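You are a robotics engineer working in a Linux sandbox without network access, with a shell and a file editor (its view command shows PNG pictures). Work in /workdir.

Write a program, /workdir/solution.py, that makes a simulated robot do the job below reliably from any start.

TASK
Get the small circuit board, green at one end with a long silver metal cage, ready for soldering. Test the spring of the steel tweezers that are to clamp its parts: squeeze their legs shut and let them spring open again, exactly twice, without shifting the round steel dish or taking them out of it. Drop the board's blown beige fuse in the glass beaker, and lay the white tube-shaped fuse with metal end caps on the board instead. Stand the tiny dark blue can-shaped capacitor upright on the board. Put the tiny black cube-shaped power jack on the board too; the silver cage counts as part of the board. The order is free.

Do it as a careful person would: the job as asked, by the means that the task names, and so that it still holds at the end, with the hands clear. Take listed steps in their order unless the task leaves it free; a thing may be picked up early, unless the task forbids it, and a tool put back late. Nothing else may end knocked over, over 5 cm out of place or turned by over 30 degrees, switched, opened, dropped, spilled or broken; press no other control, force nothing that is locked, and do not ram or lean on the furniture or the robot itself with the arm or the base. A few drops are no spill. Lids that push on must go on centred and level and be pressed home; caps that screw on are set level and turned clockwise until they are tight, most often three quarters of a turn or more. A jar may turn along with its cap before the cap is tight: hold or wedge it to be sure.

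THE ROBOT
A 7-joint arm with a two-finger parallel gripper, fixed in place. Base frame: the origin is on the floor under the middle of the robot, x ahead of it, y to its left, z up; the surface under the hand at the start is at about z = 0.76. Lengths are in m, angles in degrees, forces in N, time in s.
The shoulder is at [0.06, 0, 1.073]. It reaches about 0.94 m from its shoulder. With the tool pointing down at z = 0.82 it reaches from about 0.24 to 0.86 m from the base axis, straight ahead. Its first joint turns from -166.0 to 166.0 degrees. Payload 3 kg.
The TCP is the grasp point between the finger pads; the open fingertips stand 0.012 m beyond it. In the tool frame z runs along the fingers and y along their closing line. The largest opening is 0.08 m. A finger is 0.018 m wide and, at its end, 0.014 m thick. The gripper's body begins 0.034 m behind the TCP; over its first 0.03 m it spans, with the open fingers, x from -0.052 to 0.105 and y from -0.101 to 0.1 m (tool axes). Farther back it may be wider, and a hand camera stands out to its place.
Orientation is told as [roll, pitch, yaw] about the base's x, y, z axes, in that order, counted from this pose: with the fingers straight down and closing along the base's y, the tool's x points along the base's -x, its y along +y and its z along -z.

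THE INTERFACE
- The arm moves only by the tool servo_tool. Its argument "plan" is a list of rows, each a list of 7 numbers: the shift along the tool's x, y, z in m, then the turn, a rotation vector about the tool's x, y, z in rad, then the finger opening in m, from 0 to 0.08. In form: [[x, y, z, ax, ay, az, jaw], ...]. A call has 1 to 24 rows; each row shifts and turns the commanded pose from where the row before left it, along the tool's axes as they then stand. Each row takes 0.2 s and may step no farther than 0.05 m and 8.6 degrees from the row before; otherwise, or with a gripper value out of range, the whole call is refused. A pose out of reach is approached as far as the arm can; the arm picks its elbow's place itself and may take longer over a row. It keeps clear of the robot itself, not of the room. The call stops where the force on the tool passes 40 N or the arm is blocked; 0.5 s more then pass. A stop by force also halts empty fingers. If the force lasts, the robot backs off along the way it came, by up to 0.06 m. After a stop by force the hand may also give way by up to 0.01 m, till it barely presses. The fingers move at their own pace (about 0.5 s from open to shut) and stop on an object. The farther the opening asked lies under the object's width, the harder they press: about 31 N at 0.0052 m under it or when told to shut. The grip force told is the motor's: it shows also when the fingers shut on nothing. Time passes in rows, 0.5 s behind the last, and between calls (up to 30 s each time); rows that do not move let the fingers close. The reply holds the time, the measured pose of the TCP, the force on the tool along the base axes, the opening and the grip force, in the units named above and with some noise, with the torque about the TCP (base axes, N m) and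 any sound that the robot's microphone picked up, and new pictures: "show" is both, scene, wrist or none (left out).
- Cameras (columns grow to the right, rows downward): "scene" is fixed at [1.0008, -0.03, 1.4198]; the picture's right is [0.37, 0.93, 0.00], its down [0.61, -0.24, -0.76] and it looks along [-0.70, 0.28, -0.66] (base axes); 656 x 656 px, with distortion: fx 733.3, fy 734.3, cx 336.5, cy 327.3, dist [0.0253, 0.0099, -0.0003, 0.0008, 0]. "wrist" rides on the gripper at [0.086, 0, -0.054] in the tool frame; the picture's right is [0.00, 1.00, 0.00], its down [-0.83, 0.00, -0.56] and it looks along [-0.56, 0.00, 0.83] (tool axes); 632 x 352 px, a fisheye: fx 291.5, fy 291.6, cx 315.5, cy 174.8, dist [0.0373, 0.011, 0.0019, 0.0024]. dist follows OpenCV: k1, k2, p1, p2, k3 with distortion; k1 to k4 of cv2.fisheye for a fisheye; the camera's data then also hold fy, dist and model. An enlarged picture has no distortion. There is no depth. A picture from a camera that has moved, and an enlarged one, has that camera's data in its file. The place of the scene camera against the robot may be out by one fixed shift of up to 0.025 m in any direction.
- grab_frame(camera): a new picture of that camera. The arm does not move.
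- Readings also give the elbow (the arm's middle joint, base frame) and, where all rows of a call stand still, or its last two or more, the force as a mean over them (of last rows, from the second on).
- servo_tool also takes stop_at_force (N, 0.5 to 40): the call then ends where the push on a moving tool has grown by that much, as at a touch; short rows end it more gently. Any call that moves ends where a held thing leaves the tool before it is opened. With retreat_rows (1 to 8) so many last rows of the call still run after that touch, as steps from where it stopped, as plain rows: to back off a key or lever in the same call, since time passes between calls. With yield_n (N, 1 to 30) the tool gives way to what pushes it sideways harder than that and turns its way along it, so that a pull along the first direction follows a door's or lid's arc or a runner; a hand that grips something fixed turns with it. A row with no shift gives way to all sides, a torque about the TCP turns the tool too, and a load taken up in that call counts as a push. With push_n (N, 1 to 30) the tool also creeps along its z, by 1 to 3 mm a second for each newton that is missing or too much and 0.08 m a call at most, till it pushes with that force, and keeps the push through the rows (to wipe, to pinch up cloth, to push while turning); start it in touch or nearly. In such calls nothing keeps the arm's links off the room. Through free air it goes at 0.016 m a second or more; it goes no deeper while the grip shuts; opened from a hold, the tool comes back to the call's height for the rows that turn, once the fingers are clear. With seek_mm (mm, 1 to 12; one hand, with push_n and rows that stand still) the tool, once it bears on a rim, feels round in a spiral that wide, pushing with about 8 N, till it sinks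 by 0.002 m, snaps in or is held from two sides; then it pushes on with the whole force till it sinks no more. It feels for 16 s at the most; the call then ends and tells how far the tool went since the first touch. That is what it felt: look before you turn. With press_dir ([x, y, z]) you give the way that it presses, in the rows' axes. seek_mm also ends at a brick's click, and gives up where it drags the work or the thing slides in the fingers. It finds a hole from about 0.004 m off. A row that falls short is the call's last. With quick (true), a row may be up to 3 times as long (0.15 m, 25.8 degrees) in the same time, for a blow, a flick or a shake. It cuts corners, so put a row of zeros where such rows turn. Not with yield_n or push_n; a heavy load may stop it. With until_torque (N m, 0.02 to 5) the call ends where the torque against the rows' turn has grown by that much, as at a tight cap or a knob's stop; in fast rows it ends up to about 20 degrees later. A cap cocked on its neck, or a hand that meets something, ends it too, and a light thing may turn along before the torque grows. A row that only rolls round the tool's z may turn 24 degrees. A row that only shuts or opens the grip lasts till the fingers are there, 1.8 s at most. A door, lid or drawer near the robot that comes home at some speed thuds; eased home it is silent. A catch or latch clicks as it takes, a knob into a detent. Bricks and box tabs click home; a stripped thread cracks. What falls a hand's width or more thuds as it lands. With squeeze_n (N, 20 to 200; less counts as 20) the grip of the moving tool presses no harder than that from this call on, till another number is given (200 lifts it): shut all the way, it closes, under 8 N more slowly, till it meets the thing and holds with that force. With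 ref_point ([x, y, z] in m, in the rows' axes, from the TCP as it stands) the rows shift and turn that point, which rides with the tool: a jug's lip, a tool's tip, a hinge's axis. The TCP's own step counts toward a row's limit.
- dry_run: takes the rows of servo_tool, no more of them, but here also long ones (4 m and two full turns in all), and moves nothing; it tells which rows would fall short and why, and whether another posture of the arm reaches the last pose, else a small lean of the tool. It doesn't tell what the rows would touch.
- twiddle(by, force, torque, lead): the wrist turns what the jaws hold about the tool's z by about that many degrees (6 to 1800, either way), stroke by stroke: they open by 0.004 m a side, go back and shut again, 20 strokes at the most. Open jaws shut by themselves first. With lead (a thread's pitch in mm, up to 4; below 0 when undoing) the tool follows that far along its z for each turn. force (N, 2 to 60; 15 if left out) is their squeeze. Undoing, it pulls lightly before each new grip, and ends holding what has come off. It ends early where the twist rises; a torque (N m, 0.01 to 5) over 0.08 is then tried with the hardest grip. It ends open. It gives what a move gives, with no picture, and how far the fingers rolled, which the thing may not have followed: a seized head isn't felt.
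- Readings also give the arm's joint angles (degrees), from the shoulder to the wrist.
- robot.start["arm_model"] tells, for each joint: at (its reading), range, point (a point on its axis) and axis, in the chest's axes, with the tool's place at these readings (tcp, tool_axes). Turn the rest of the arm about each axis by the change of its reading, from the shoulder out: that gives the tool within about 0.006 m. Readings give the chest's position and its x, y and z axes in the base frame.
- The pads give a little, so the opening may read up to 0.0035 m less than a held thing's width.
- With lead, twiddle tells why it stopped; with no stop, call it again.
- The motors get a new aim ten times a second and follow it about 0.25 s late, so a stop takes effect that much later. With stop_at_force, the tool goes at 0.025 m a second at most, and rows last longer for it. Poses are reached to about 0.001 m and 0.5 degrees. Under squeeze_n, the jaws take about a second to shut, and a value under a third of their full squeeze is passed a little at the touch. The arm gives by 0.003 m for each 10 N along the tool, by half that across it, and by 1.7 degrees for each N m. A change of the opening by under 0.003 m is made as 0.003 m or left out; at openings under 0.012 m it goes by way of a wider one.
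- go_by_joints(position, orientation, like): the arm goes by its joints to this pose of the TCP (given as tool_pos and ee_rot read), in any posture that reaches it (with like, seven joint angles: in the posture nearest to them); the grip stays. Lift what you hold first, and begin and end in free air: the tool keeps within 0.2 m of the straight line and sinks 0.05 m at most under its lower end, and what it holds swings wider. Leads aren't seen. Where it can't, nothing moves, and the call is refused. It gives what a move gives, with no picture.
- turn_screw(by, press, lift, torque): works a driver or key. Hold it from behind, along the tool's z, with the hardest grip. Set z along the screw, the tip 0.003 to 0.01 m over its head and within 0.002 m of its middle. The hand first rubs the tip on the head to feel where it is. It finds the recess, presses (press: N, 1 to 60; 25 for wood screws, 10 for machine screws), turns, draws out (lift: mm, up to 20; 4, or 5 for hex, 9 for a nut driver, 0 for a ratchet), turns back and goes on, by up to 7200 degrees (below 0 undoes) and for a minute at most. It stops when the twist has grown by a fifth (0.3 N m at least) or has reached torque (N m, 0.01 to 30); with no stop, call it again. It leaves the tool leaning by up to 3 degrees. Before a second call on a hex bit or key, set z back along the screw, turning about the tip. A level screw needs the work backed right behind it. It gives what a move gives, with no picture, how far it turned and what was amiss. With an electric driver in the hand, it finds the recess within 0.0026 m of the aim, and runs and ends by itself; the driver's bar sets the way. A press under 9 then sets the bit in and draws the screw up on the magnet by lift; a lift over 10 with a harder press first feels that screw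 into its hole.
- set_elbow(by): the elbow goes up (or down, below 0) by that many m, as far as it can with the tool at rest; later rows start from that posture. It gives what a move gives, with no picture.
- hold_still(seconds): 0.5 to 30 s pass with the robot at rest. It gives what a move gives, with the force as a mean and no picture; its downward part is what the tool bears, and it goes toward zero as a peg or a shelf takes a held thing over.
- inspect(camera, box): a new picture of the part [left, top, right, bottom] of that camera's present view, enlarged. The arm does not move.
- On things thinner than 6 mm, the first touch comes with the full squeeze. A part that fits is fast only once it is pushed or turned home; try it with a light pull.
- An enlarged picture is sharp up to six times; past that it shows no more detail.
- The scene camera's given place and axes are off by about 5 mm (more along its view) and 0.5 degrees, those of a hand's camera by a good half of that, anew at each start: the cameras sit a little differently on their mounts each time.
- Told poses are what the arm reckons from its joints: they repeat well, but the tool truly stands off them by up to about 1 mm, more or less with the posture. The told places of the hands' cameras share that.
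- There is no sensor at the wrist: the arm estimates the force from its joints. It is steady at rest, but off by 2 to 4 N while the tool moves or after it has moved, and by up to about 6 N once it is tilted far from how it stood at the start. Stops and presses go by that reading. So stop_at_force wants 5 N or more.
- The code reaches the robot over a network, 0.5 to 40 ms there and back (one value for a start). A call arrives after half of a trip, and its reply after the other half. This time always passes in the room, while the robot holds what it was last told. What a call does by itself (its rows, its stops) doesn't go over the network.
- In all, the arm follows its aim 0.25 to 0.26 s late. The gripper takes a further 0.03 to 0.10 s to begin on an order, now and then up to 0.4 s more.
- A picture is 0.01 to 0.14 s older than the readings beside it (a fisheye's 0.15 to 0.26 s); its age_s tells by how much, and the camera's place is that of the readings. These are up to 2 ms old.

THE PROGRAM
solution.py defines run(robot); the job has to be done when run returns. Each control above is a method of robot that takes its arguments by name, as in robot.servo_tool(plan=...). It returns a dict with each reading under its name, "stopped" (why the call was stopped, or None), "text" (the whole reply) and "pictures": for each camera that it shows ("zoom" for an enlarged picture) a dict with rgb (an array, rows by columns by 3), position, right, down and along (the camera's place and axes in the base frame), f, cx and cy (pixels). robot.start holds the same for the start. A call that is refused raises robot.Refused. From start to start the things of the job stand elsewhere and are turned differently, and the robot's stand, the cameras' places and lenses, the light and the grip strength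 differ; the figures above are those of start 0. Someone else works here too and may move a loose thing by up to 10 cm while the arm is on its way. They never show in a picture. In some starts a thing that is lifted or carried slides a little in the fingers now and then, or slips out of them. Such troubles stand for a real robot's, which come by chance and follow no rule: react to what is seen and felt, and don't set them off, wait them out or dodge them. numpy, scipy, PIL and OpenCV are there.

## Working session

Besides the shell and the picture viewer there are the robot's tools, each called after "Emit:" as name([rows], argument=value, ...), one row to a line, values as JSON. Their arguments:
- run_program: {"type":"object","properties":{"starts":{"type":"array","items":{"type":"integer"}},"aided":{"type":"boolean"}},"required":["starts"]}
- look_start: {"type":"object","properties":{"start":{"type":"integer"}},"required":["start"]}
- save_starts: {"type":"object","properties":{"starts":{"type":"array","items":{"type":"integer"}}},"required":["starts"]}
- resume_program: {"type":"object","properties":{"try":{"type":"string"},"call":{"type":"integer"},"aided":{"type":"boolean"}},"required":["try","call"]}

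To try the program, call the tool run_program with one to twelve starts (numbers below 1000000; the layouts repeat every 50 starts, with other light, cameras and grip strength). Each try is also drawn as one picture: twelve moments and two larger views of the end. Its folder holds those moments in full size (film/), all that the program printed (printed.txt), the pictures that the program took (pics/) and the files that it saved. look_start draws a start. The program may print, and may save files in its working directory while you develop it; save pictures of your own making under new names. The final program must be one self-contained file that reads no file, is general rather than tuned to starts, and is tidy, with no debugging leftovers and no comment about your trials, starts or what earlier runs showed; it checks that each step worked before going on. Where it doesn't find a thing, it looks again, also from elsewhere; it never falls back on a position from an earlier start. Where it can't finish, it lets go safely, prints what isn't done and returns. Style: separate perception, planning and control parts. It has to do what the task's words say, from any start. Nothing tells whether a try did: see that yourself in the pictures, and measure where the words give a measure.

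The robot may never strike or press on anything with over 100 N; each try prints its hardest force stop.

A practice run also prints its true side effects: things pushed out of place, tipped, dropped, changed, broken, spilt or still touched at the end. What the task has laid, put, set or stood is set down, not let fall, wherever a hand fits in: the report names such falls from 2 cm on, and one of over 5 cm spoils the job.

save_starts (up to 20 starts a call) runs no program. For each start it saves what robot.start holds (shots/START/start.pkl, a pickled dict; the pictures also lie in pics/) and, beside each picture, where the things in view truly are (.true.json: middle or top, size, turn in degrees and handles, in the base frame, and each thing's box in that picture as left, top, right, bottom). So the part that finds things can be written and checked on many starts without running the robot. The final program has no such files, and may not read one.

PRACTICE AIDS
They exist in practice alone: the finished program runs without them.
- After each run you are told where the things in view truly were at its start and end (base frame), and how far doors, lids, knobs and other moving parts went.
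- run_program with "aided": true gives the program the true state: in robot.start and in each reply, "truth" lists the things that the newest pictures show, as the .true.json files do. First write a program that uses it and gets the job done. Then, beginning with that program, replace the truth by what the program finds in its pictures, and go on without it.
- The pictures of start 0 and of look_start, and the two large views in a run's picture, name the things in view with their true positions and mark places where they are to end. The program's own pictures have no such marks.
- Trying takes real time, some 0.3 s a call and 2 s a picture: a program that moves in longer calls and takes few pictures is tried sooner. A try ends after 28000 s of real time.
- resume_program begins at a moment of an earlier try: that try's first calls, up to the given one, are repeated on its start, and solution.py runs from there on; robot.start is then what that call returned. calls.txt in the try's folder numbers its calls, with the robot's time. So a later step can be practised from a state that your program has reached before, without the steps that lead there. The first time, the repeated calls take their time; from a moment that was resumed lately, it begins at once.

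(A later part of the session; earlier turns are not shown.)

```bash
cd /workdir; cat src/p3_control.py
```

```text
# ----------------------------------------------------------------------------------------------
# Control
# ----------------------------------------------------------------------------------------------

STILL_ROWS = 4


class Setback(Exception):
    """A step did not go as planned, and may be tried again."""


class Arm:
    """Moves the hand. Each move starts from the measured pose, so that errors do not add up."""

    ROWS_PER_CALL = 24
    REST_JOINTS = (-20.0, 0.0, 131.0, 0.0, 69.0, 0.0)

    def __init__(self, robot, rest_pose):
        self.robot = robot
        self.rest_pose = rest_pose
        self.reading = robot.start
        self.jaw = float(min(robot.start["opening"], MAX_OPENING))
        self.pose = Pose(np.zeros(3), 0.0)
        self._take_measured_pose()

    @property
    def pos(self):
        return np.array(self.reading["tool_pos"], float)

    @property
    def axes(self):
        turned = Rotation.from_euler("xyz", self.reading["ee_rot"], degrees=True).as_matrix()
        return turned @ np.diag([-1.0, 1.0, -1.0])

    @property
    def opening(self):
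        return self.reading["opening"]

    def _take_measured_pose(self):
        axes = self.axes
        yaw = self.pose.yaw + wrap(azimuth(axes[:, 1]) - 90 - self.pose.yaw)
        lean = np.degrees(np.arctan2(axes[:, 2] @ heading(yaw), -axes[2, 2]))
        self.pose = Pose(self.pos, yaw, float(lean))
        self._told_axes = axes

    def _rows(self, poses):
        rows, pos, axes = [], self.pose.pos, self._told_axes
        for pose in poses:
            turn = Rotation.from_matrix(axes.T @ pose.axes).as_rotvec()
            rows.append([*map(float, axes.T @ (pose.pos - pos)), *map(float, turn), self.jaw])
            pos, axes = pose.pos, pose.axes
        return rows

    def can_reach(self, *goals):
        poses, last = [], self.pose
        for goal in goals:
            poses += last.steps_to(goal, step=0.3, turn=60.0)
            last = goal
        try:
            return "fall short" not in self.robot.dry_run(plan=self._rows(poses))["text"]
        except self.robot.Refused:
            return False

    def move(self, *goals, step=0.04, settle=0, **options):
        """Goes through the goals in straight lines. Tells whether it got to the last."""
        poses, last = [], self.pose
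        for goal in goals:
            poses += last.steps_to(goal, step)
            last = goal
        poses += [last] * settle
        arrived = True
        for first in range(0, len(poses), self.ROWS_PER_CALL):
            part = poses[first:first + self.ROWS_PER_CALL]
            self.reading = self.robot.servo_tool(plan=self._rows(part), **options)
            self.pose, self._told_axes = part[-1], part[-1].axes
            arrived = not (self.reading["stopped"] or "out of reach" in self.reading["text"]
                           or np.linalg.norm(self.pos - self.pose.pos) > 0.012)
            if not arrived:
                break
        self._take_measured_pose()
        return arrived

    def go(self, *goals, **options):
        if not self.move(*goals, **options):
            raise Setback(self.reading["stopped"] or "the arm fell short of its goal")

    @property
    def is_twisted(self):
        """Whether the elbow has wandered far from over the line between shoulder and hand."""
        return abs(self.reading["joint angles"][2]) > 50

    def rest(self):
        """Goes from free air to the rest pose, and there into a posture with room in every joint."""
        goal = self.rest_pose
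        if not self.move(*route(self.pose, goal, SAFE_Z)):
            self.reading = self.robot.set_elbow(by=0.3)
            self._take_measured_pose()
            self.move(*route(replace(self.pose, lean=0.0), goal, SAFE_Z))
        if self.pos[2] > SAFE_Z - 0.04:
            with suppress(self.robot.Refused):
                self.reading = self.robot.go_by_joints(position=goal.pos.tolist(), orientation=[0.0, 0.0, goal.yaw],
                                                       like=[goal.yaw, *self.REST_JOINTS])
                self.pose = goal
            self._take_measured_pose()

    def feel_to(self, pose):
        """Goes to the pose slowly, and stops at a touch. Tells whether it got there."""
        return self.move(pose, step=0.005, settle=2, stop_at_force=8)

    def lower_onto(self, pose):
        """Goes down to the pose, or as far as a light touch. Gives the height that is left."""
        self.move(pose, step=0.001, stop_at_force=6)
        return self.pos[2] - pose.pos[2]

    def set_jaws(self, opening, **options):
        self.jaw = float(np.clip(opening, 0.0, MAX_OPENING))
        self.reading = self.robot.servo_tool(plan=[[0.0] * 6 + [self.jaw]], **options)
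        if self.reading["stopped"]:
            self._take_measured_pose()
        return self.opening


class Eye:
    """Takes pictures with the hand's camera."""

    def __init__(self, robot, arm):
        self.robot = robot
        self.arm = arm
        self.mount = np.zeros(6)
        self.lens = View(robot.start["pictures"]["wrist"])
        self.axes_in_tool = self.lens.axes @ arm.axes

    def overview(self):
        """An enlarged picture of the part of the view that is free of the fingers."""
        middle, side = self.lens.centre[0], 0.7 * self.lens.size[1]
        return self.enlarge([middle - side / 2, 0, middle + side / 2, side])

    def frame(self):
        return View(self.robot.grab_frame(camera="wrist")["pictures"]["wrist"], self.mount)

    def enlarge(self, box):
        reply = self.robot.inspect(camera="wrist", box=[int(round(side)) for side in box])
        return View(reply["pictures"]["zoom"], self.mount)

    def close_up(self, point, radius):
        """An enlarged picture of all that lies within radius of the point."""
        in_tool = (point - self.arm.pos) @ self.arm.axes - CAMERA_AT
        middle = self.lens.project_local(self.axes_in_tool @ in_tool)
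        half = self.lens.focal[0] * np.arctan(radius / np.linalg.norm(in_tool))
        half = np.clip(half, 40, self.lens.size[1] / 2)
        middle = np.clip(middle, half, self.lens.size - half)
        return self.enlarge([*(middle - half), *(middle + half)])
```

```bash
cd /workdir; cat src/p4_job.py
```

```text
# ----------------------------------------------------------------------------------------------
# The job: looking for things
# ----------------------------------------------------------------------------------------------

class Scout:
    """Moves the camera about to find the things, and notes them on the bench."""

    def __init__(self, arm, eye, bench, middle):
        self.arm, self.eye, self.bench, self.middle = arm, eye, bench, middle
        self.cage_warmth = 0.0
        self.overviews = []

    def stand_at(self, pose):
        """Takes the camera to the pose, or as near to it as the arm reaches."""
        arm = self.arm
        if arm.is_twisted:
            arm.rest()
        if not arm.move(*route(arm.pose, pose, min(pose.pos[2], SAFE_Z)), settle=STILL_ROWS):
            if arm.reading["stopped"]:
                raise Setback(arm.reading["stopped"])
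            arm.rest()
            arm.move(*route(arm.pose, pose, SAFE_Z))
            arm.move(settle=STILL_ROWS)

    def survey(self, second_round=False):
        self.overviews = []
        for pose in survey_poses(self.middle, second_round):
            self.stand_at(pose)
            self.overviews.append(self.eye.overview())

    def learn_camera_and_light(self):
        """Measures the camera's mount, and the colour of the cage's grey, on the board."""
        arm, eye, views, finger_views = self.arm, self.eye, [], []
        board = self.find(THE_BOARD)
        target = board.point(-0.02)
        arm.set_jaws(FINGERTIPS_OPENING)
        for turn, height, slant in ((0, 0.34, 14), (-80, 0.24, 34), (0, 0.24, 16), (90, 0.30, 26), (170, 0.24, 14)):
            self.stand_at(look_pose(target, height, slant, turn, 0.69))
            views.append(eye.close_up(target, 0.06))
            if height < 0.32:
                tips = Sighting(FINGERTIPS, arm.pos + TIP_LENGTH * arm.axes[:, 2], arm.pose.yaw)
                finger_views.append((tips, eye.close_up(tips.pos, 0.027)))
        arm.set_jaws(MAX_OPENING)
        mount = calibrate(board, views, finger_views)
        if mount is None:
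            raise Setback("the views of the board do not agree")
        eye.mount = mount
        views = [view.remounted(mount) for view in views]
        self.cage_warmth = np.median([tone(CAGE_GREY, follow(board, view), view)[1] for view in views])

    def is_like(self, thing, sighting, view):
        """Whether a fit of one of the thing's shapes can be this thing, by its place and colour."""
        bench = self.bench
        if thing not in PARTS:
            return True
        on_board = bench.covers(THE_BOARD, sighting.pos)
        if on_board and thing is not OLD_FUSE and thing not in bench.handled:
            return False
        if any(bench.covers(other, sighting.pos) for other in PARTS if sighting.shape not in other.shapes):
            return False
        if sighting.shape is not FUSE:
            return True
        brightness, warmth = tone(FUSE_BODY, sighting, view)
        if on_board and brightness < tone(FUSE_FLANKS, sighting, view)[0] + 0.12:
            return False
        return thing.warmth[0] < warmth - self.cage_warmth < thing.warmth[1]

    def recognise(self, thing, views, near, within):
        """The best sighting of the thing around a point that all the views bear out."""
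        bench, best = self.bench, Sighting(thing.shapes[0], near)
        if thing in PARTS:
            levels = {bench.support_z(near + within * heading(angle) * share)
                      for angle, share in product(range(0, 360, 30), (0, 0.5, 1))}
        else:
            levels = {DISH_FLOOR_Z if thing is THE_TWEEZERS else BENCH_Z}
        for shape in bench.shapes_of(thing):
            fits = [fit for view, level in product(views[:2], levels) for fit in locate(shape, view, near, within, level)
                    if (len(levels) == 1 or bench.support_z(fit.pos) == level) and self.is_like(thing, fit, view)]
            fits = [confirm(fit, views) for fit in distinct(sorted(fits, key=lambda fit: -fit.score), 0.003)[:4]]
            best = max([best, *fits], key=lambda fit: fit.certainty)
            if best.certainty >= 1:
                break
        return facing_leads(best, views) if best.shape is CAPACITOR_LYING else best

    def scan(self, thing, near, turn=0):
        """Looks closely at a place from four sides. Notes the thing and its neighbours if it is there."""
        close_ups, frames = [], []
        for pose in scan_poses(near, turn):
            self.stand_at(pose)
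            close_ups.append(self.eye.close_up(near, 0.1))
            if len(close_ups) == 2 and self.recognise(thing, close_ups, near, 0.025).certainty < 0.8:
                return None
            frames.append(self.eye.frame())
        sighting = self.recognise(thing, close_ups, near, 0.025)
        if sighting.certainty < 1 or gap_xy(frames[0].pos, frames[-1].pos) < 0.01:
            return None
        for close_up, frame in zip(close_ups, frames):
            fit = follow(sighting, close_up)
            if gap_xy(fit.pos, sighting.pos) < 0.002:
                close_up.pos, frame.pos = (view.pos + sighting.pos - fit.pos for view in (close_up, frame))
        self.bench.note(thing, sighting, obstacles_around(sighting.pos, close_ups, frames))
        return sighting

    def hints(self, thing, views):
        """The places where the views may show the thing, the likeliest first."""
        fits = [fit for view in (view.remounted(self.eye.mount) for view in views)
                for shape in self.bench.shapes_of(thing) for fit in locate_anywhere(shape, view)
                if 0.28 < np.hypot(*fit.pos[:2]) < 0.97 and abs(azimuth(fit.pos) - self.middle) < 70
                and self.is_like(thing, fit, view)]
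        fits.sort(key=lambda fit: -fit.score * fit.calm)
        return [fit.pos for fit in distinct(fits, 0.02) if fit.score * fit.calm > 0.25]

    def look_around(self, point):
        views = []
        for height, slant in ((0.41, 14), (0.33, 26)):
            self.stand_at(look_pose(point, height, slant))
            views.append(self.eye.close_up(point, 0.16))
        return views

    def find(self, thing, turn=0):
        """Scans one likely place after the other until the thing is found."""
        self.bench.doubt(thing)
        tried = {}
        for places, turn in self.places_to_look(thing, turn):
            in_vain = tried.setdefault(turn, [])
            for place in [place for place in places if all(gap_xy(place, other) > 0.01 for other in in_vain)][:3]:
                sighting = self.scan(thing, place, turn)
                if sighting:
                    return sighting
                in_vain.append(place)
        raise NotFound(f"the {thing.name} is nowhere to be seen")

    def places_to_look(self, thing, turn):
        """Where the thing should be, around there, on the board, all over the bench, and from elsewhere."""
        near = self.bench.supposed.get(thing)
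        places = self.hints(thing, self.overviews) if near is None else [near]
        yield places, turn
        if places:
            hints = self.hints(thing, self.look_around(places[0]))
            yield [hint for hint in hints if gap_xy(hint, places[0]) < 0.2], 0
        if thing in self.bench.handled and THE_BOARD in self.bench.seen:
            yield [self.bench.seen[THE_BOARD].point(x) for x in (-0.005, -0.04)], 0
        self.survey()
        yield self.hints(thing, self.overviews), 0
        self.survey(second_round=True)
        places = self.hints(thing, self.overviews)
        yield from ((places, turn) for turn in (80, -70, 0))

    def view_of(self, thing):
        sighting = self.bench.seen[thing]
        middle = sighting.point(-0.02 * (thing is THE_BOARD))
        return self.eye.close_up(middle, min(sighting.shape.radius + 0.025, 0.06))

    def glance(self, thing):
        """The thing as the camera sees it from where the hand is, or None if it has gone."""
        before, view = self.bench.seen[thing], self.view_of(thing)
        now = refine(before, view)
        if now.certainty < 1.17:
            now = follow(before, view)
        if thing is THE_TWEEZERS:
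            # Their long edges do not tell the place along them.
            now = replace(now, pos=now.point((before.pos - now.pos) @ heading(now.yaw)))
        if now.certainty < 0.8 or abs(now.yaw - before.yaw) > 12 or gap_xy(now.pos, before.pos) > 0.004:
            return None
        return now

    def is_still_there(self, thing):
        """Whether the thing keeps its place, by as much of it as the fingers leave in sight."""
        return refine(self.bench.seen[thing], self.view_of(thing)).certainty > 0.45

    def inspect(self, part, near):
        """The part as two views from close above show it around a point, or None."""
        views = []
        for turn, slant in ((0, 8), (70, 10)) if self.bench.covers(THE_BEAKER, near) else ((0, 20), (70, 20)):
            self.stand_at(look_pose(near, 0.27, slant, turn))
            views.append(self.eye.close_up(near, 0.05))
        sighting = self.recognise(part, views, near, 0.015)
        return sighting if sighting.certainty > 0.9 else None


def distinct(sightings, gap):
    kept = []
    for sighting in sightings:
        if all(gap_xy(sighting.pos, other.pos) > gap for other in kept):
            kept.append(sighting)
    return kept


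class NotFound(Exception):
    """A thing was looked for everywhere, in vain."""


# ----------------------------------------------------------------------------------------------
# The job: its steps
# ----------------------------------------------------------------------------------------------

class Job:
    ATTEMPTS = 5

    def __init__(self, robot):
        scene = View(robot.start["pictures"]["scene"])
        middle = azimuth(scene.on_plane(scene.centre, BENCH_Z))
        self.robot = robot
        self.arm = Arm(robot, rest_pose(middle))
        self.bench = Bench()
        self.scout = Scout(self.arm, Eye(robot, self.arm), self.bench, middle)
        self.hold = None
        self.squeezes = 0
        self.tweezers_sprang_back = False
        self.slipped = set()
        self.undone = list(PARTS)

    def run(self):
        """Does the job. Gives what is left undone."""
        if not self.attempt(self.get_bearings):
            return ["nothing is done, for the board was not found"]
        self.attempt(self.test_tweezers)
        for _ in range(3):
            moved = [part for part in self.undone if self.attempt(self.move_part, part)]
            self.attempt(self.check_parts)
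            if not moved or not self.undone:
                break
        self.attempt(self.withdraw)
        faults = [f"the {part.name} is not in place at the {home_of(part).name}" for part in self.undone]
        if self.squeezes != 2:
            faults.append(f"the tweezers were squeezed {self.squeezes} times, not twice")
        elif not self.tweezers_sprang_back:
            faults.append("the tweezers were not seen to lie open in their place")
        return faults

    def attempt(self, step, *arguments):
        for _ in range(self.ATTEMPTS):
            try:
                step(*arguments)
                return True
            except Exception as trouble:
                print(f"Trouble in {step.__name__}: {trouble}")
                self.recover()
                if isinstance(trouble, NotFound):
                    break
        return False

    def recover(self):
        """Gets the hand free and empty. What it holds goes back to where it was picked up."""
        arm, hold = self.arm, self.hold
        if hold and self.still_holds():
            self.back_out()
            if arm.move(*self.way_to(hold.grasp)):
                arm.feel_to(hold.grasp.backed_off(0.0))
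                arm.lower_onto(hold.grasp.pose.shifted(up(-0.003)))
        if hold:
            self.bench.supposed[hold.part] = arm.pos
            if not self.still_holds():
                self.slipped.add(hold.part)
            arm.set_jaws(hold.grasp.opening)
        self.hold = None
        self.back_out()

    def back_out(self):
        pose, z = self.arm.pose, BENCH_Z + 0.1 if self.hold else SAFE_Z
        if pose.pos[2] < z:
            clear = pose.shifted(up(0.003) - 0.05 * pose.axes[:, 2])
            self.arm.move(pose.shifted(up(0.003)), clear, clear.raised_to(max(clear.pos[2], z)), step=0.02)

    def withdraw(self):
        self.scout.stand_at(self.arm.rest_pose)

    def get_bearings(self):
        self.arm.set_jaws(MAX_OPENING)
        self.scout.survey()
        self.scout.learn_camera_and_light()

    def find(self, thing, turn=0):
        if thing is THE_BOARD:
            self.find_board(turn)
        elif thing is THE_TWEEZERS:
            dish = self.scout.find(THE_DISH, turn)
            if not any(self.scout.scan(THE_TWEEZERS, dish.pos, turn) for turn in (0, 70, -70)):
                raise Setback("the tweezers are not to be seen in the dish")
        else:
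            self.scout.find(thing, turn)

    def find_board(self, turn):
        """Finds the board. The parts on it are taken to have gone where it has."""
        seen = self.bench.seen
        before = seen.get(THE_BOARD)
        riders = [part for part in PARTS if part in seen and self.bench.covers(THE_BOARD, seen[part].pos)]
        after = self.scout.find(THE_BOARD, turn)
        for part in riders:
            seen[part] = carried_along(seen[part], before, after)

    def choose(self, thing, plan):
        """The best move of the plan that the arm can make. If there is none, the place is scanned anew."""
        for turn in (70, -70, None):
            if self.arm.is_twisted:
                self.arm.rest()
            for move in islice(plan(), 40):
                if self.arm.can_reach(*self.way_to(move), move.pose):
                    return move
            if turn:
                self.bench.forget_clutter(self.bench.seen[thing].pos)
                self.find(thing, turn)
        raise Setback(f"the hand has no free way to the {thing.name}")

    def approach(self, thing, plan):
        """Brings the hand close over a thing, with more looks at it on the way. Gives the move to make there."""
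        arm, scout, bench = self.arm, self.scout, self.bench
        doubted = None
        for _ in range(4):
            move = self.choose(thing, plan)
            if not self.hold:
                arm.set_jaws(move.opening)
            arm.go(*self.way_to(move), settle=STILL_ROWS)
            trusted = doubted is not None and gap_xy(doubted.pos, bench.seen[thing].pos) < 0.002
            doubted = bench.seen[thing]
            for distance in (0.045, 0.0):
                self.check_hold()
                now = scout.glance(thing) or (bench.seen[thing] if trusted else None)
                if now is None:
                    break
                move = replace(move, pose=carried_along(move.pose, bench.seen[thing], now))
                bench.seen[thing] = now
                if not arm.feel_to(move.backed_off(distance)):
                    self.check_hold()
                    bench.bumps.append(move.pose)
                    raise Setback(f"the hand met something on its way to the {thing.name}")
            else:
                if not self.hold or trusted or scout.is_still_there(thing):
                    return move
            print(f"Lost sight of the {thing.name}; looking again.")
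            self.back_out()
            self.find(thing)
        raise Setback(f"the {thing.name} does not stay in sight")

    def way_to(self, move):
        if self.hold:
            return carrying_route(self.arm.pose, move.backed_off(0.1), self.bench.obstacles())
        return route(self.arm.pose, move.backed_off(0.1), SAFE_Z)

    def settle_at(self, pose, play=0.002):
        """Lowers the hand the last bit, and makes sure that it rests on nothing."""
        if self.arm.lower_onto(pose) > play:
            self.check_hold()
            self.bench.bumps.append(pose)
            raise Setback("the hand came down on something")
        if self.arm.reading["stopped"]:
            self.arm.go(self.arm.pose.shifted(up(0.0008)))

    def test_tweezers(self):
        arm = self.arm
        if self.squeezes == 2:
            return
        self.find(THE_TWEEZERS)
        move = self.approach(THE_TWEEZERS, lambda: plan_squeezes(self.bench))
        self.settle_at(move.pose)
        while self.squeezes < 2:
            between = arm.set_jaws(0.0)
            shut = between < 0.003 and ("click" in arm.reading["text"] or between > 0.0008)
            self.squeezes += shut
            self.robot.hold_still(seconds=0.5)
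            arm.set_jaws(move.opening)
            self.robot.hold_still(seconds=1.0)
            if not shut:
                raise Setback("the jaws did not shut the tweezers")
        arm.go(move.backed_off(0.0), move.backed_off(0.1), step=0.02, settle=STILL_ROWS)
        self.tweezers_sprang_back = self.scout.glance(THE_TWEEZERS) is not None

    def still_holds(self):
        return self.arm.opening > 0.002

    def check_hold(self):
        if self.hold and not self.still_holds():
            raise Setback(f"the {self.hold.part.name} has slipped out")

    def move_part(self, part):
        bench, home = self.bench, home_of(part)
        if part is OLD_FUSE and part not in bench.seen:
            self.find(THE_BOARD)
            bench.supposed.setdefault(part, bench.seen[THE_BOARD].point(-0.02))
        if home not in bench.seen:
            self.find(home)
        self.find(part)
        if self.is_at_home(part) and (home is THE_BEAKER or part not in self.slipped):
            return
        self.pick_up(part)
        if self.hold.shape is CAPACITOR_LYING:
            self.set_down(plan_layings)
            self.find(part)
            self.pick_up(part)
        if part is OLD_FUSE:
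            self.drop_in_beaker()
        else:
            self.set_down(plan_placings)
        if not self.is_in_place(part):
            raise Setback(f"the {part.name} is not to be seen where it was let go")

    def pick_up(self, part):
        arm = self.arm
        move = self.approach(part, lambda: plan_grasps(part, self.bench))
        self.bench.handled.add(part)
        self.settle_at(move.pose, move.grip.play)
        if not -0.004 < arm.set_jaws(0.0) - move.grip.width < 0.0025:
            self.bench.bumps.append(move.pose)
            arm.set_jaws(move.opening)
            raise Setback(f"the jaws did not close on the {part.name}")
        self.hold = Hold.taken(part, self.bench.seen[part], replace(move, pose=arm.pose))
        self.bench.doubt(part)
        self.slipped.discard(part)
        arm.go(move.backed_off(0.0), move.backed_off(0.05), step=0.015)
        self.check_hold()

    def let_go(self, move):
        self.check_hold()
        self.arm.set_jaws(move.opening)
        self.bench.supposed[self.hold.part], self.hold = self.hold.foot_at(move.pose), None
        self.arm.go(move.backed_off(0.0), move.backed_off(0.02), step=0.008)
        self.arm.go(move.backed_off(0.1))

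    def drop_in_beaker(self):
        move = self.approach(THE_BEAKER, lambda: plan_drops(self.hold, self.bench))
        self.settle_at(move.pose)
        self.let_go(move)

    def set_down(self, plan):
        move = self.approach(THE_BOARD, lambda: plan(self.hold, self.bench))
        self.arm.lower_onto(move.pose.shifted(up(-0.003)))
        if self.arm.reading["stopped"]:
            self.arm.go(self.arm.pose.shifted(up(0.0003)))
        self.let_go(move)

    def check_parts(self):
        """Looks which of the parts have not ended where they belong."""
        for home in (THE_BEAKER, THE_BOARD):
            self.find(home)
        self.undone = [part for part in PARTS if not self.is_in_place(part)]

    def is_in_place(self, part):
        bench, home = self.bench, home_of(part)
        bench.doubt(part)
        near = bench.supposed.get(part) if home is THE_BOARD else bench.seen[home].pos
        sighting = None if near is None else self.scout.inspect(part, near)
        if sighting:
            bench.seen[part] = sighting
        return sighting is not None and self.is_at_home(part)

    def is_at_home(self, part):
        sighting = self.bench.seen[part]
        return self.bench.covers(home_of(part), sighting.pos) and sighting.shape is not CAPACITOR_LYING


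def run(robot):
    faults = Job(robot).run()
    print("Not done: " + "; ".join(faults) + "." if faults else "The board is ready for soldering.")
```

```bash
cd /workdir; cat lg.sh; ls runs | tail -14; cat runs/028_start73/printed.txt | head -20; bash lg.sh 028_start73 60 420 150 | head -120
```

```text
grep -v "^   follow\|^   refollow\|set_jaws 0.0[1-9]" runs/$1/log.txt | sed -E 's/stopped in (row [0-9]+): the force on the tool (changed|passed)[^[]*/\1 \2 /; s/, M\(.*//; s/ \[\., \.\]//' | awk -v a=$2 -v b=$3 '{if($1+0>0)n=$1+0; if(n>=a&&n<=b)print}' | cut -c1-${4:-170}
027_start27
027_start28
028_start201
028_start203
028_start206
028_start70
028_start71
028_start72
028_start73
028_start74
028_start75
028_start76
028_start77
028_start78
Lost sight of the capacitor; looking again.
The board is ready for soldering.
60 scan dish [0.6051 0.1722 0.802 ] 0 -> S([0.6046 0.1729 0.802 ] yaw 0.0 sc 0.94)
72 scan tweezers [0.6046 0.1729 0.802 ] 0 -> S([0.6043 0.1733 0.781 ] yaw 314.9 sc 0.81)
73 choose tweezers . -> M([0.6043 0.1733 0.7885] yaw -45 lean 0 open 0.0300 cost 0.31 )
79 approach tweezers . -> M([0.6044 0.1734 0.7885] yaw -45 lean 0 open 0.0300 cost 0.31 )
80 lower_onto P([0.6044 0.1734 0.7885] -45 0) -> -0.0002
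81 servo_tool !! None [0.6044, 0.1731, 0.788] 0.0017 ['heard: click']
81 set_jaws 0.0000 -> 0.0017
85 servo_tool !! None [0.6046, 0.1732, 0.7881] 0.0017 ['heard: click']
85 set_jaws 0.0000 -> 0.0017
102 scan board [0.3931 0.4086 0.766 ] 0 -> S([0.392  0.4133 0.766 ] yaw 315.0 sc 0.99)
102 hints beaker -> [[0.3275 0.5065 0.815 ], [0.5363 0.528  0.815 ]]
114 scan beaker [0.3275 0.5065 0.815 ] 0 -> S([0.3271 0.5069 0.815 ] yaw -0.0 sc 0.94)
126 scan beige fuse [0.3779 0.4275 0.766 ] 0 -> S([0.3786 0.4271 0.7692] yaw 134.3 sc 0.76)
127 choose beige fuse . -> M([0.3786 0.4271 0.779 ] yaw 134 lean 0 open 0.0204 cost 0.43 90)
133 approach beige fuse . -> M([0.3786 0.4273 0.779 ] yaw 135 lean 0 open 0.0204 cost 0.43 90)
134 lower_onto P([0.3786 0.4273 0.779 ] 135 0) -> 0.0008
135 set_jaws 0.0000 -> 0.0049
136 pick_up beige fuse -> None
137 choose beaker . -> M([0.3271 0.5069 0.832 ] yaw 60 lean 0 open 0.0163 cost 0.01 )
143 approach beaker . -> M([0.3273 0.5078 0.832 ] yaw 60 lean 0 open 0.0163 cost 0.01 )
144 lower_onto P([0.3273 0.5078 0.832 ] 60 0) -> 0.0004
   recognise beige fuse S([0.3339 0.5037 0.7722] yaw 57.6 sc 0.85)
151 is_in_place beige fuse -> True
151 hints white fuse -> [[0.6987 0.2215 0.7632], [0.4957 0.5028 0.7632]]
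164 scan white fuse [0.6987 0.2215 0.7632] 0 -> S([0.6986 0.2214 0.7632] yaw 159.7 sc 0.78)
165 choose white fuse . -> M([0.6986 0.2214 0.7752] yaw -5 lean -20 open 0.0265 cost 2.17 90)
171 approach white fuse . -> M([0.6992 0.2218 0.7752] yaw -5 lean -20 open 0.0265 cost 2.17 90)
172 lower_onto P([0.6992 0.2218 0.7752] -5 -20) -> 0.0002
173 set_jaws 0.0000 -> 0.0048
174 pick_up white fuse -> None
175 choose board . -> M([0.3744 0.4268 0.7814] yaw -0 lean -20 open 0.0163 cost 1.91 )
181 approach board . -> M([0.3745 0.4271 0.7814] yaw -0 lean -20 open 0.0163 cost 1.91 )
182 servo_tool !! row 14 changed [0.3752, 0.4275, 0.781] 0.0049 []
182 lower_onto P([0.3745 0.4271 0.7784] -0 -20) -> 0.0026
   recognise white fuse S([0.3731 0.4265 0.7692] yaw -0.6 sc 0.81)
190 is_in_place white fuse -> True
190 hints power jack -> [[0.3448 0.387  0.771 ], [-0.1263  0.5338  0.771 ]]
202 scan power jack [0.3448 0.387  0.771 ] 0 -> S([0.3446 0.3874 0.771 ] yaw 43.1 sc 1.00)
203 choose power jack . -> M([0.3446 0.3874 0.775 ] yaw 43 lean 0 open 0.0282 cost 0.23 90)
209 approach power jack . -> M([0.3449 0.3882 0.775 ] yaw 43 lean 0 open 0.0282 cost 0.23 90)
210 lower_onto P([0.3449 0.3882 0.775 ] 43 0) -> 0.0004
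211 set_jaws 0.0000 -> 0.0133
212 pick_up power jack -> None
213 choose board . -> M([0.3569 0.4448 0.7814] yaw 90 lean 0 open 0.0240 cost 3.21 )
219 approach board . -> M([0.3572 0.4448 0.7814] yaw 90 lean 0 open 0.0240 cost 3.21 )
220 servo_tool !! row 13 changed [0.3581, 0.4449, 0.7808] 0.0133 []
220 lower_onto P([0.3572 0.4448 0.7784] 90 0) -> 0.0024
   recognise power jack S([0.3586 0.4433 0.777 ] yaw 89.5 sc 0.98)
228 is_in_place power jack -> True
228 hints capacitor -> [[0.6648 0.7017 0.776 ], [0.6193 0.6567 0.776 ]]
   recognise capacitor S([0.6443 0.7206 0.776 ] yaw -0.0 sc 0.41)
233 scan capacitor [0.6648 0.7017 0.776 ] 0 -> None
   recognise capacitor S([0.5975 0.674  0.776 ] yaw 0.0 sc 0.40)
238 scan capacitor [0.6193 0.6567 0.776 ] 0 -> None
   recognise capacitor S([-0.3243  0.9089  0.776 ] yaw -0.0 sc 0.60)
   recognise capacitor S([-0.3243  0.9089  0.776 ] yaw -0.0 sc 0.61)
251 scan capacitor [-0.3241  0.9093  0.776 ] 0 -> S([-0.3243  0.9089  0.776 ] yaw -0.0 sc 0.61)
   recognise capacitor S([-0.3243  0.9098  0.776 ] yaw 0.0 sc 0.35)
256 scan capacitor [-0.3243  0.9089  0.776 ] 70 -> None
258 rest -> None
263 hints capacitor -> [[-0.3245  0.9094  0.776 ]]
   recognise capacitor S([-0.3245  0.9093  0.776 ] yaw 0.0 sc 0.61)
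   recognise capacitor S([-0.3243  0.9091  0.776 ] yaw 0.0 sc 0.62)
275 scan capacitor [-0.3245  0.9094  0.776 ] 0 -> S([-0.3243  0.9091  0.776 ] yaw 0.0 sc 0.62)
   recognise capacitor S([-0.3244  0.9096  0.776 ] yaw 0.0 sc 0.40)
280 scan capacitor [-0.3243  0.9091  0.776 ] -70 -> None
284 rest -> None
287 hints capacitor -> []
306 hints capacitor -> [[0.6654 0.7019 0.776 ], [0.6198 0.6568 0.776 ]]
   recognise capacitor S([0.6648 0.7008 0.776 ] yaw -0.0 sc 0.39)
312 scan capacitor [0.6654 0.7019 0.776 ] 0 -> None
   recognise capacitor S([0.5984 0.6742 0.776 ] yaw -0.0 sc 0.41)
317 scan capacitor [0.6198 0.6568 0.776 ] 0 -> None
   recognise capacitor S([0.6657 0.7    0.776 ] yaw -0.0 sc 0.37)
322 scan capacitor [0.6452 0.7221 0.776 ] 0 -> None
333 servo_tool !! None [-0.1744, 0.389, 1.0665] 0.0241 ["out of reach, approached as far as the arm can: row 8 (row 8: the arm would meet the robot's 
336 rest -> None
338 servo_tool !! None [-0.1739, 0.392, 1.0702] 0.0241 ["out of reach, approached as far as the arm can: row 2 (row 2: the arm would meet the robot's 
352 rest -> None
374 hints capacitor -> [[0.7192 0.4    0.776 ], [0.6484 0.7162 0.776 ]]
387 scan capacitor [0.7192 0.4    0.776 ] 80 -> S([0.7197 0.4005 0.776 ] yaw -0.0 sc 0.92)
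388 choose capacitor . -> M([0.7197 0.4005 0.7807] yaw 80 lean 32 open 0.0190 cost 6.57 0)
404 scan capacitor [0.7197 0.4005 0.776 ] 0 -> S([0.7195 0.4005 0.776 ] yaw -0.0 sc 0.93)
405 choose capacitor . -> M([0.7195 0.4005 0.7807] yaw 75 lean 32 open 0.0190 cost 6.14 0)
411 approach capacitor . -> M([0.7195 0.4005 0.7807] yaw 75 lean 32 open 0.0190 cost 6.14 0)
412 lower_onto P([0.7195 0.4005 0.7807] 75 32) -> -0.0005
413 set_jaws 0.0000 -> 0.0088
414 pick_up capacitor -> None
415 choose board . -> M([0.3919 0.4101 0.7862] yaw 90 lean 32 open 0.0200 cost 0.22 )
```

```bash
cd /workdir; for t in capacitor "power jack" "white fuse" "beige fuse" beaker; do echo "$t: "; grep -h "scan $t .*-> S" runs/02[2-8]_*/log.txt | sed -E 's/.*sc ([0-9.]+).*/\1/' | sort -n | head -14 | tr '\n' ' '; echo; done; grep "scan capacitor .*-> S" runs/02[2-8]_*/log.txt | awk '{s=$NF+0; if(s<0.78) print}' | cut -c1-170; ls runs/028_start73 runs/028_start73/pics | head -20
```

```text
capacitor: 
0.61 0.62 0.79 0.80 0.81 0.81 0.83 0.84 0.87 0.90 0.91 0.91 0.91 0.91 
power jack: 
0.96 0.97 0.97 0.98 0.98 0.98 0.98 0.98 0.98 0.98 0.98 0.98 0.98 0.98 
white fuse: 
0.65 0.65 0.68 0.70 0.72 0.74 0.75 0.76 0.76 0.77 0.77 0.78 0.79 0.80 
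beige fuse: 
0.71 0.71 0.71 0.72 0.73 0.73 0.73 0.73 0.74 0.75 0.75 0.76 0.76 0.76 
beaker: 
0.87 0.88 0.88 0.89 0.89 0.89 0.89 0.90 0.90 0.90 0.90 0.90 0.91 0.91 
runs/023_start51/log.txt:238 scan capacitor [0.462  0.3458 0.765 ] 0 -> S([0.4602 0.3437 0.771 ] yaw 311.2 sc 0.94) CAPACITOR_LYING
runs/023_start51/log.txt:257 scan capacitor [0.4602 0.3437 0.771 ] 0 -> S([0.4602 0.3437 0.771 ] yaw 311.2 sc 0.94) CAPACITOR_LYING
runs/023_start54/log.txt:240 scan capacitor [0.4949 0.3137 0.765 ] 0 -> S([0.4916 0.3124 0.771 ] yaw 6.0 sc 0.92) CAPACITOR_LYING
runs/023_start54/log.txt:261 scan capacitor [0.4916 0.3122 0.771 ] 0 -> S([0.4916 0.3124 0.771 ] yaw 6.0 sc 0.93) CAPACITOR_LYING
runs/023_start54/log.txt:305 scan capacitor [0.4764 0.3193 0.771 ] 0 -> S([0.4765 0.3193 0.771 ] yaw 326.9 sc 0.96) CAPACITOR_LYING
runs/023_start54/log.txt:324 scan capacitor [0.4765 0.3193 0.771 ] 0 -> S([0.4764 0.3193 0.771 ] yaw 326.7 sc 0.96) CAPACITOR_LYING
runs/023_start56/log.txt:266 scan capacitor [0.5987 0.3967 0.765 ] 0 -> S([0.5988 0.3965 0.765 ] yaw 307.3 sc 0.96) CAPACITOR_LYING
runs/023_start56/log.txt:284 scan capacitor [0.5988 0.3965 0.765 ] 0 -> S([0.5988 0.3966 0.765 ] yaw 307.3 sc 0.96) CAPACITOR_LYING
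runs/023_start60/log.txt:461 scan capacitor [ 0.8015 -0.3868  0.765 ] 0 -> S([ 0.8022 -0.3869  0.765 ] yaw 159.3 sc 0.83) CAPACITOR_LYING
runs/023_start60/log.txt:480 scan capacitor [ 0.8035 -0.3885  0.765 ] 0 -> S([ 0.802  -0.3868  0.765 ] yaw 158.7 sc 0.84) CAPACITOR_LYING
runs/023_start60/log.txt:499 scan capacitor [ 0.8035 -0.3885  0.765 ] 0 -> S([ 0.8019 -0.3869  0.765 ] yaw 159.4 sc 0.87) CAPACITOR_LYING
runs/023_start60/log.txt:518 scan capacitor [ 0.8022 -0.388   0.765 ] 0 -> S([ 0.8019 -0.3868  0.765 ] yaw 159.6 sc 0.81) CAPACITOR_LYING
runs/023_start63/log.txt:247 scan capacitor [0.3572 0.4526 0.765 ] 0 -> S([0.3543 0.4508 0.771 ] yaw 147.7 sc 0.94) CAPACITOR_LYING
runs/023_start63/log.txt:267 scan capacitor [0.3543 0.4508 0.771 ] 0 -> S([0.3542 0.4509 0.771 ] yaw 147.7 sc 0.93) CAPACITOR_LYING
runs/023_start67/log.txt:284 scan capacitor [0.4425 0.4381 0.765 ] 0 -> S([0.4426 0.438  0.765 ] yaw 99.9 sc 0.95) CAPACITOR_LYING
runs/023_start67/log.txt:305 scan capacitor [0.442  0.4379 0.765 ] 0 -> S([0.4425 0.4382 0.765 ] yaw 99.9 sc 0.95) CAPACITOR_LYING
runs/024_start108/log.txt:414 scan capacitor [0.6817 0.2947 0.765 ] 0 -> S([0.682 0.295 0.765] yaw 233.6 sc 0.97) CAPACITOR_LYING
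runs/024_start108/log.txt:433 scan capacitor [0.6826 0.296  0.765 ] 0 -> S([0.6821 0.2949 0.765 ] yaw 53.7 sc 0.96) CAPACITOR_LYING
runs/024_start108/log.txt:445 scan capacitor [0.6821 0.2949 0.765 ] 70 -> S([0.6821 0.2949 0.765 ] yaw 55.1 sc 0.97) CAPACITOR_LYING
runs/024_start108/log.txt:458 scan capacitor [0.6821 0.2949 0.765 ] -70 -> S([0.682  0.2949 0.765 ] yaw 54.1 sc 0.99) CAPACITOR_LYING
runs/024_start108/log.txt:470 scan capacitor [0.682  0.2949 0.765 ] 0 -> S([0.6819 0.2949 0.765 ] yaw 53.7 sc 0.96) CAPACITOR_LYING
runs/024_start108/log.txt:482 scan capacitor [0.6819 0.2949 0.765 ] 70 -> S([0.682  0.2949 0.765 ] yaw 54.8 sc 0.98) CAPACITOR_LYING
runs/024_start108/log.txt:495 scan capacitor [0.682  0.2949 0.765 ] -70 -> S([0.6819 0.2949 0.765 ] yaw 54.2 sc 0.99) CAPACITOR_LYING
runs/024_start108/log.txt:507 scan capacitor [0.6819 0.2949 0.765 ] 0 -> S([0.6821 0.2949 0.765 ] yaw 53.5 sc 0.96) CAPACITOR_LYING
runs/024_start108/log.txt:519 scan capacitor [0.6821 0.2949 0.765 ] 70 -> S([0.6821 0.295  0.765 ] yaw 55.0 sc 0.98) CAPACITOR_LYING
runs/024_start108/log.txt:532 scan capacitor [0.6821 0.295  0.765 ] -70 -> S([0.6819 0.295  0.765 ] yaw 54.2 sc 0.99) CAPACITOR_LYING
runs/024_start108/log.txt:544 scan capacitor [0.6819 0.295  0.765 ] 0 -> S([0.6821 0.295  0.765 ] yaw 53.6 sc 0.97) CAPACITOR_LYING
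runs/024_start108/log.txt:556 scan capacitor [0.6821 0.295  0.765 ] 70 -> S([0.682  0.2949 0.765 ] yaw 55.0 sc 0.98) CAPACITOR_LYING
runs/024_start108/log.txt:569 scan capacitor [0.682  0.2949 0.765 ] -70 -> S([0.6821 0.295  0.765 ] yaw 54.2 sc 0.99) CAPACITOR_LYING
runs/024_start108/log.txt:621 scan capacitor [0.6819 0.2951 0.765 ] 0 -> S([0.682  0.2949 0.765 ] yaw 53.5 sc 0.97) CAPACITOR_LYING
runs/024_start108/log.txt:633 scan capacitor [0.682  0.2949 0.765 ] 70 -> S([0.682 0.295 0.765] yaw 54.9 sc 0.98) CAPACITOR_LYING
runs/024_start108/log.txt:646 scan capacitor [0.682 0.295 0.765] -70 -> S([0.6821 0.2949 0.765 ] yaw 54.0 sc 0.99) CAPACITOR_LYING
runs/024_start108/log.txt:658 scan capacitor [0.6821 0.2949 0.765 ] 0 -> S([0.6821 0.2949 0.765 ] yaw 53.6 sc 0.96) CAPACITOR_LYING
runs/024_start108/log.txt:670 scan capacitor [0.6821 0.2949 0.765 ] 70 -> S([0.6821 0.2949 0.765 ] yaw 55.0 sc 0.98) CAPACITOR_LYING
runs/024_start108/log.txt:683 scan capacitor [0.6821 0.2949 0.765 ] -70 -> S([0.682  0.2951 0.765 ] yaw 53.2 sc 0.98) CAPACITOR_LYING
runs/024_start108/log.txt:695 scan capacitor [0.682  0.2951 0.765 ] 0 -> S([0.6819 0.2949 0.765 ] yaw 53.5 sc 0.97) CAPACITOR_LYING
runs/024_start108/log.txt:707 scan capacitor [0.6819 0.2949 0.765 ] 70 -> S([0.6821 0.2949 0.765 ] yaw 55.0 sc 0.98) CAPACITOR_LYING
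runs/024_start108/log.txt:720 scan capacitor [0.6821 0.2949 0.765 ] -70 -> S([0.682 0.295 0.765] yaw 54.1 sc 0.98) CAPACITOR_LYING
runs/024_start108/log.txt:732 scan capacitor [0.682 0.295 0.765] 0 -> S([0.682 0.295 0.765] yaw 53.7 sc 0.96) CAPACITOR_LYING
runs/024_start108/log.txt:744 scan capacitor [0.682 0.295 0.765] 70 -> S([0.682  0.2948 0.765 ] yaw 54.9 sc 0.97) CAPACITOR_LYING
runs/024_start108/log.txt:757 scan capacitor [0.682  0.2948 0.765 ] -70 -> S([0.682 0.295 0.765] yaw 54.0 sc 0.99) CAPACITOR_LYING
runs/024_start108/log.txt:769 scan capacitor [0.682 0.295 0.765] 0 -> S([0.6821 0.295  0.765 ] yaw 53.5 sc 0.96) CAPACITOR_LYING
runs/024_start108/log.txt:781 scan capacitor [0.6821 0.295  0.765 ] 70 -> S([0.6819 0.295  0.765 ] yaw 55.0 sc 0.98) CAPACITOR_LYING
runs/024_start108/log.txt:794 scan capacitor [0.6819 0.295  0.765 ] -70 -> S([0.6819 0.295  0.765 ] yaw 54.1 sc 0.99) CAPACITOR_LYING
runs/025_start110/log.txt:402 scan capacitor [ 0.5605 -0.0657  0.765 ] 80 -> S([ 0.5612 -0.0665  0.771 ] yaw 74.7 sc 0.95) CAPACITOR_LYING
runs/025_start110/log.txt:437 scan capacitor [0.4904 0.0155 0.76  ] 0 -> S([0.4909 0.016  0.765 ] yaw 180.3 sc 0.97) CAPACITOR_LYING
runs/025_start53/log.txt:262 scan capacitor [0.6126 0.2959 0.765 ] 0 -> S([0.6132 0.2961 0.765 ] yaw 114.1 sc 0.80) CAPACITOR_LYING
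runs/025_start53/log.txt:294 scan capacitor [0.6102 0.3625 0.765 ] 0 -> S([0.61   0.3626 0.765 ] yaw 113.8 sc 0.79) CAPACITOR_LYING
runs/025_start53/log.txt:331 scan capacitor [0.3516 0.3409 0.76  ] 0 -> S([0.3535 0.3419 0.765 ] yaw 224.3 sc 0.97) CAPACITOR_LYING
runs/025_start53/log.txt:353 scan capacitor [0.3549 0.3427 0.765 ] 0 -> S([0.3535 0.3419 0.765 ] yaw 224.8 sc 0.97) CAPACITOR_LYING
runs/025_start54/log.txt:303 scan capacitor [0.4862 0.3134 0.765 ] 0 -> S([0.4867 0.3126 0.771 ] yaw 339.6 sc 0.95) CAPACITOR_LYING
runs/025_start54/log.txt:320 scan capacitor [0.4867 0.3126 0.771 ] 0 -> S([0.4867 0.3124 0.771 ] yaw 339.6 sc 0.94) CAPACITOR_LYING
runs/025_start54/log.txt:358 scan capacitor [0.3763 0.3158 0.76  ] 0 -> S([0.3762 0.3159 0.765 ] yaw 209.3 sc 0.99) CAPACITOR_LYING
runs/025_start54/log.txt:608 scan capacitor [0.3761 0.3159 0.765 ] 80 -> S([0.376  0.3163 0.765 ] yaw 209.5 sc 0.92) CAPACITOR_LYING
runs/025_start54/log.txt:628 scan capacitor [0.3769 0.3159 0.765 ] 0 -> S([0.3763 0.3159 0.765 ] yaw 209.3 sc 0.98) CAPACITOR_LYING
runs/025_start58/log.txt:289 scan capacitor [0.7088 0.3003 0.765 ] 0 -> S([0.7091 0.3003 0.765 ] yaw 125.9 sc 0.95) CAPACITOR_LYING
runs/025_start58/log.txt:341 scan capacitor [0.488  0.2743 0.76  ] 0 -> S([0.4862 0.2739 0.765 ] yaw 211.2 sc 0.98) CAPACITOR_LYING
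runs/026_start110/log.txt:265 scan capacitor [ 0.5658 -0.0756  0.765 ] 0 -> S([ 0.5647 -0.0747  0.771 ] yaw 74.5 sc 0.95) CAPACITOR_LYING
runs/026_start110/log.txt:282 scan capacitor [ 0.5647 -0.0747  0.771 ] 0 -> S([ 0.5646 -0.0747  0.771 ] yaw 75.1 sc 0.94) CAPACITOR_LYING
runs/026_start110/log.txt:317 scan capacitor [ 0.4901 -0.1048  0.76  ] 0 -> S([ 0.4909 -0.1054  0.765 ] yaw 255.1 sc 0.93) CAPACITOR_LYING
runs/026_start110/log.txt:339 scan capacitor [ 0.4911 -0.104   0.765 ] 0 -> S([ 0.4908 -0.1053  0.765 ] yaw 255.0 sc 0.93) CAPACITOR_LYING
runs/026_start110/log.txt:375 scan capacitor [ 0.6049 -0.1885  0.765 ] 0 -> S([ 0.6049 -0.1884  0.765 ] yaw 169.2 sc 0.97) CAPACITOR_LYING
runs/026_start110/log.txt:394 scan capacitor [ 0.6052 -0.1885  0.765 ] 0 -> S([ 0.6049 -0.1884  0.765 ] yaw 169.6 sc 0.96) CAPACITOR_LYING
runs/026_start53/log.txt:290 scan capacitor [0.6082 0.2926 0.765 ] 0 -> S([0.6086 0.2928 0.765 ] yaw 122.8 sc 0.81) CAPACITOR_LYING
runs/026_start53/log.txt:327 scan capacitor [0.3518 0.3399 0.76  ] 0 -> S([0.3502 0.3401 0.765 ] yaw 315.2 sc 0.99) CAPACITOR_LYING
runs/026_start54/log.txt:272 scan capacitor [0.4862 0.319  0.766 ] 0 -> S([0.4864 0.3116 0.771 ] yaw 340.1 sc 0.96) CAPACITOR_LYING
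runs/026_start54/log.txt:291 scan capacitor [0.487  0.3111 0.771 ] 0 -> S([0.4864 0.3117 0.771 ] yaw 340.1 sc 0.95) CAPACITOR_LYING
runs/026_start54/log.txt:342 scan capacitor [0.3761 0.3157 0.76  ] 0 -> S([0.3764 0.3156 0.765 ] yaw 299.7 sc 0.94) CAPACITOR_LYING
runs/028_start73/log.txt:251 scan capacitor [-0.3241  0.9093  0.776 ] 0 -> S([-0.3243  0.9089  0.776 ] yaw -0.0 sc 0.61)
runs/028_start73/log.txt:275 scan capacitor [-0.3245  0.9094  0.776 ] 0 -> S([-0.3243  0.9091  0.776 ] yaw 0.0 sc 0.62)
runs/028_start73:
bench_072_plan_squeezes.pkl
bench_126_plan_grasps.pkl
bench_136_plan_drops.pkl
bench_164_plan_grasps.pkl
bench_174_plan_placings.pkl
bench_202_plan_grasps.pkl
bench_212_plan_placings.pkl
bench_251_plan_grasps.pkl
bench_275_plan_grasps.pkl
bench_387_plan_grasps.pkl
bench_404_plan_grasps.pkl
bench_414_plan_placings.pkl
calls.txt
film
film.png
joints.txt
log.txt
pics
printed.txt
```

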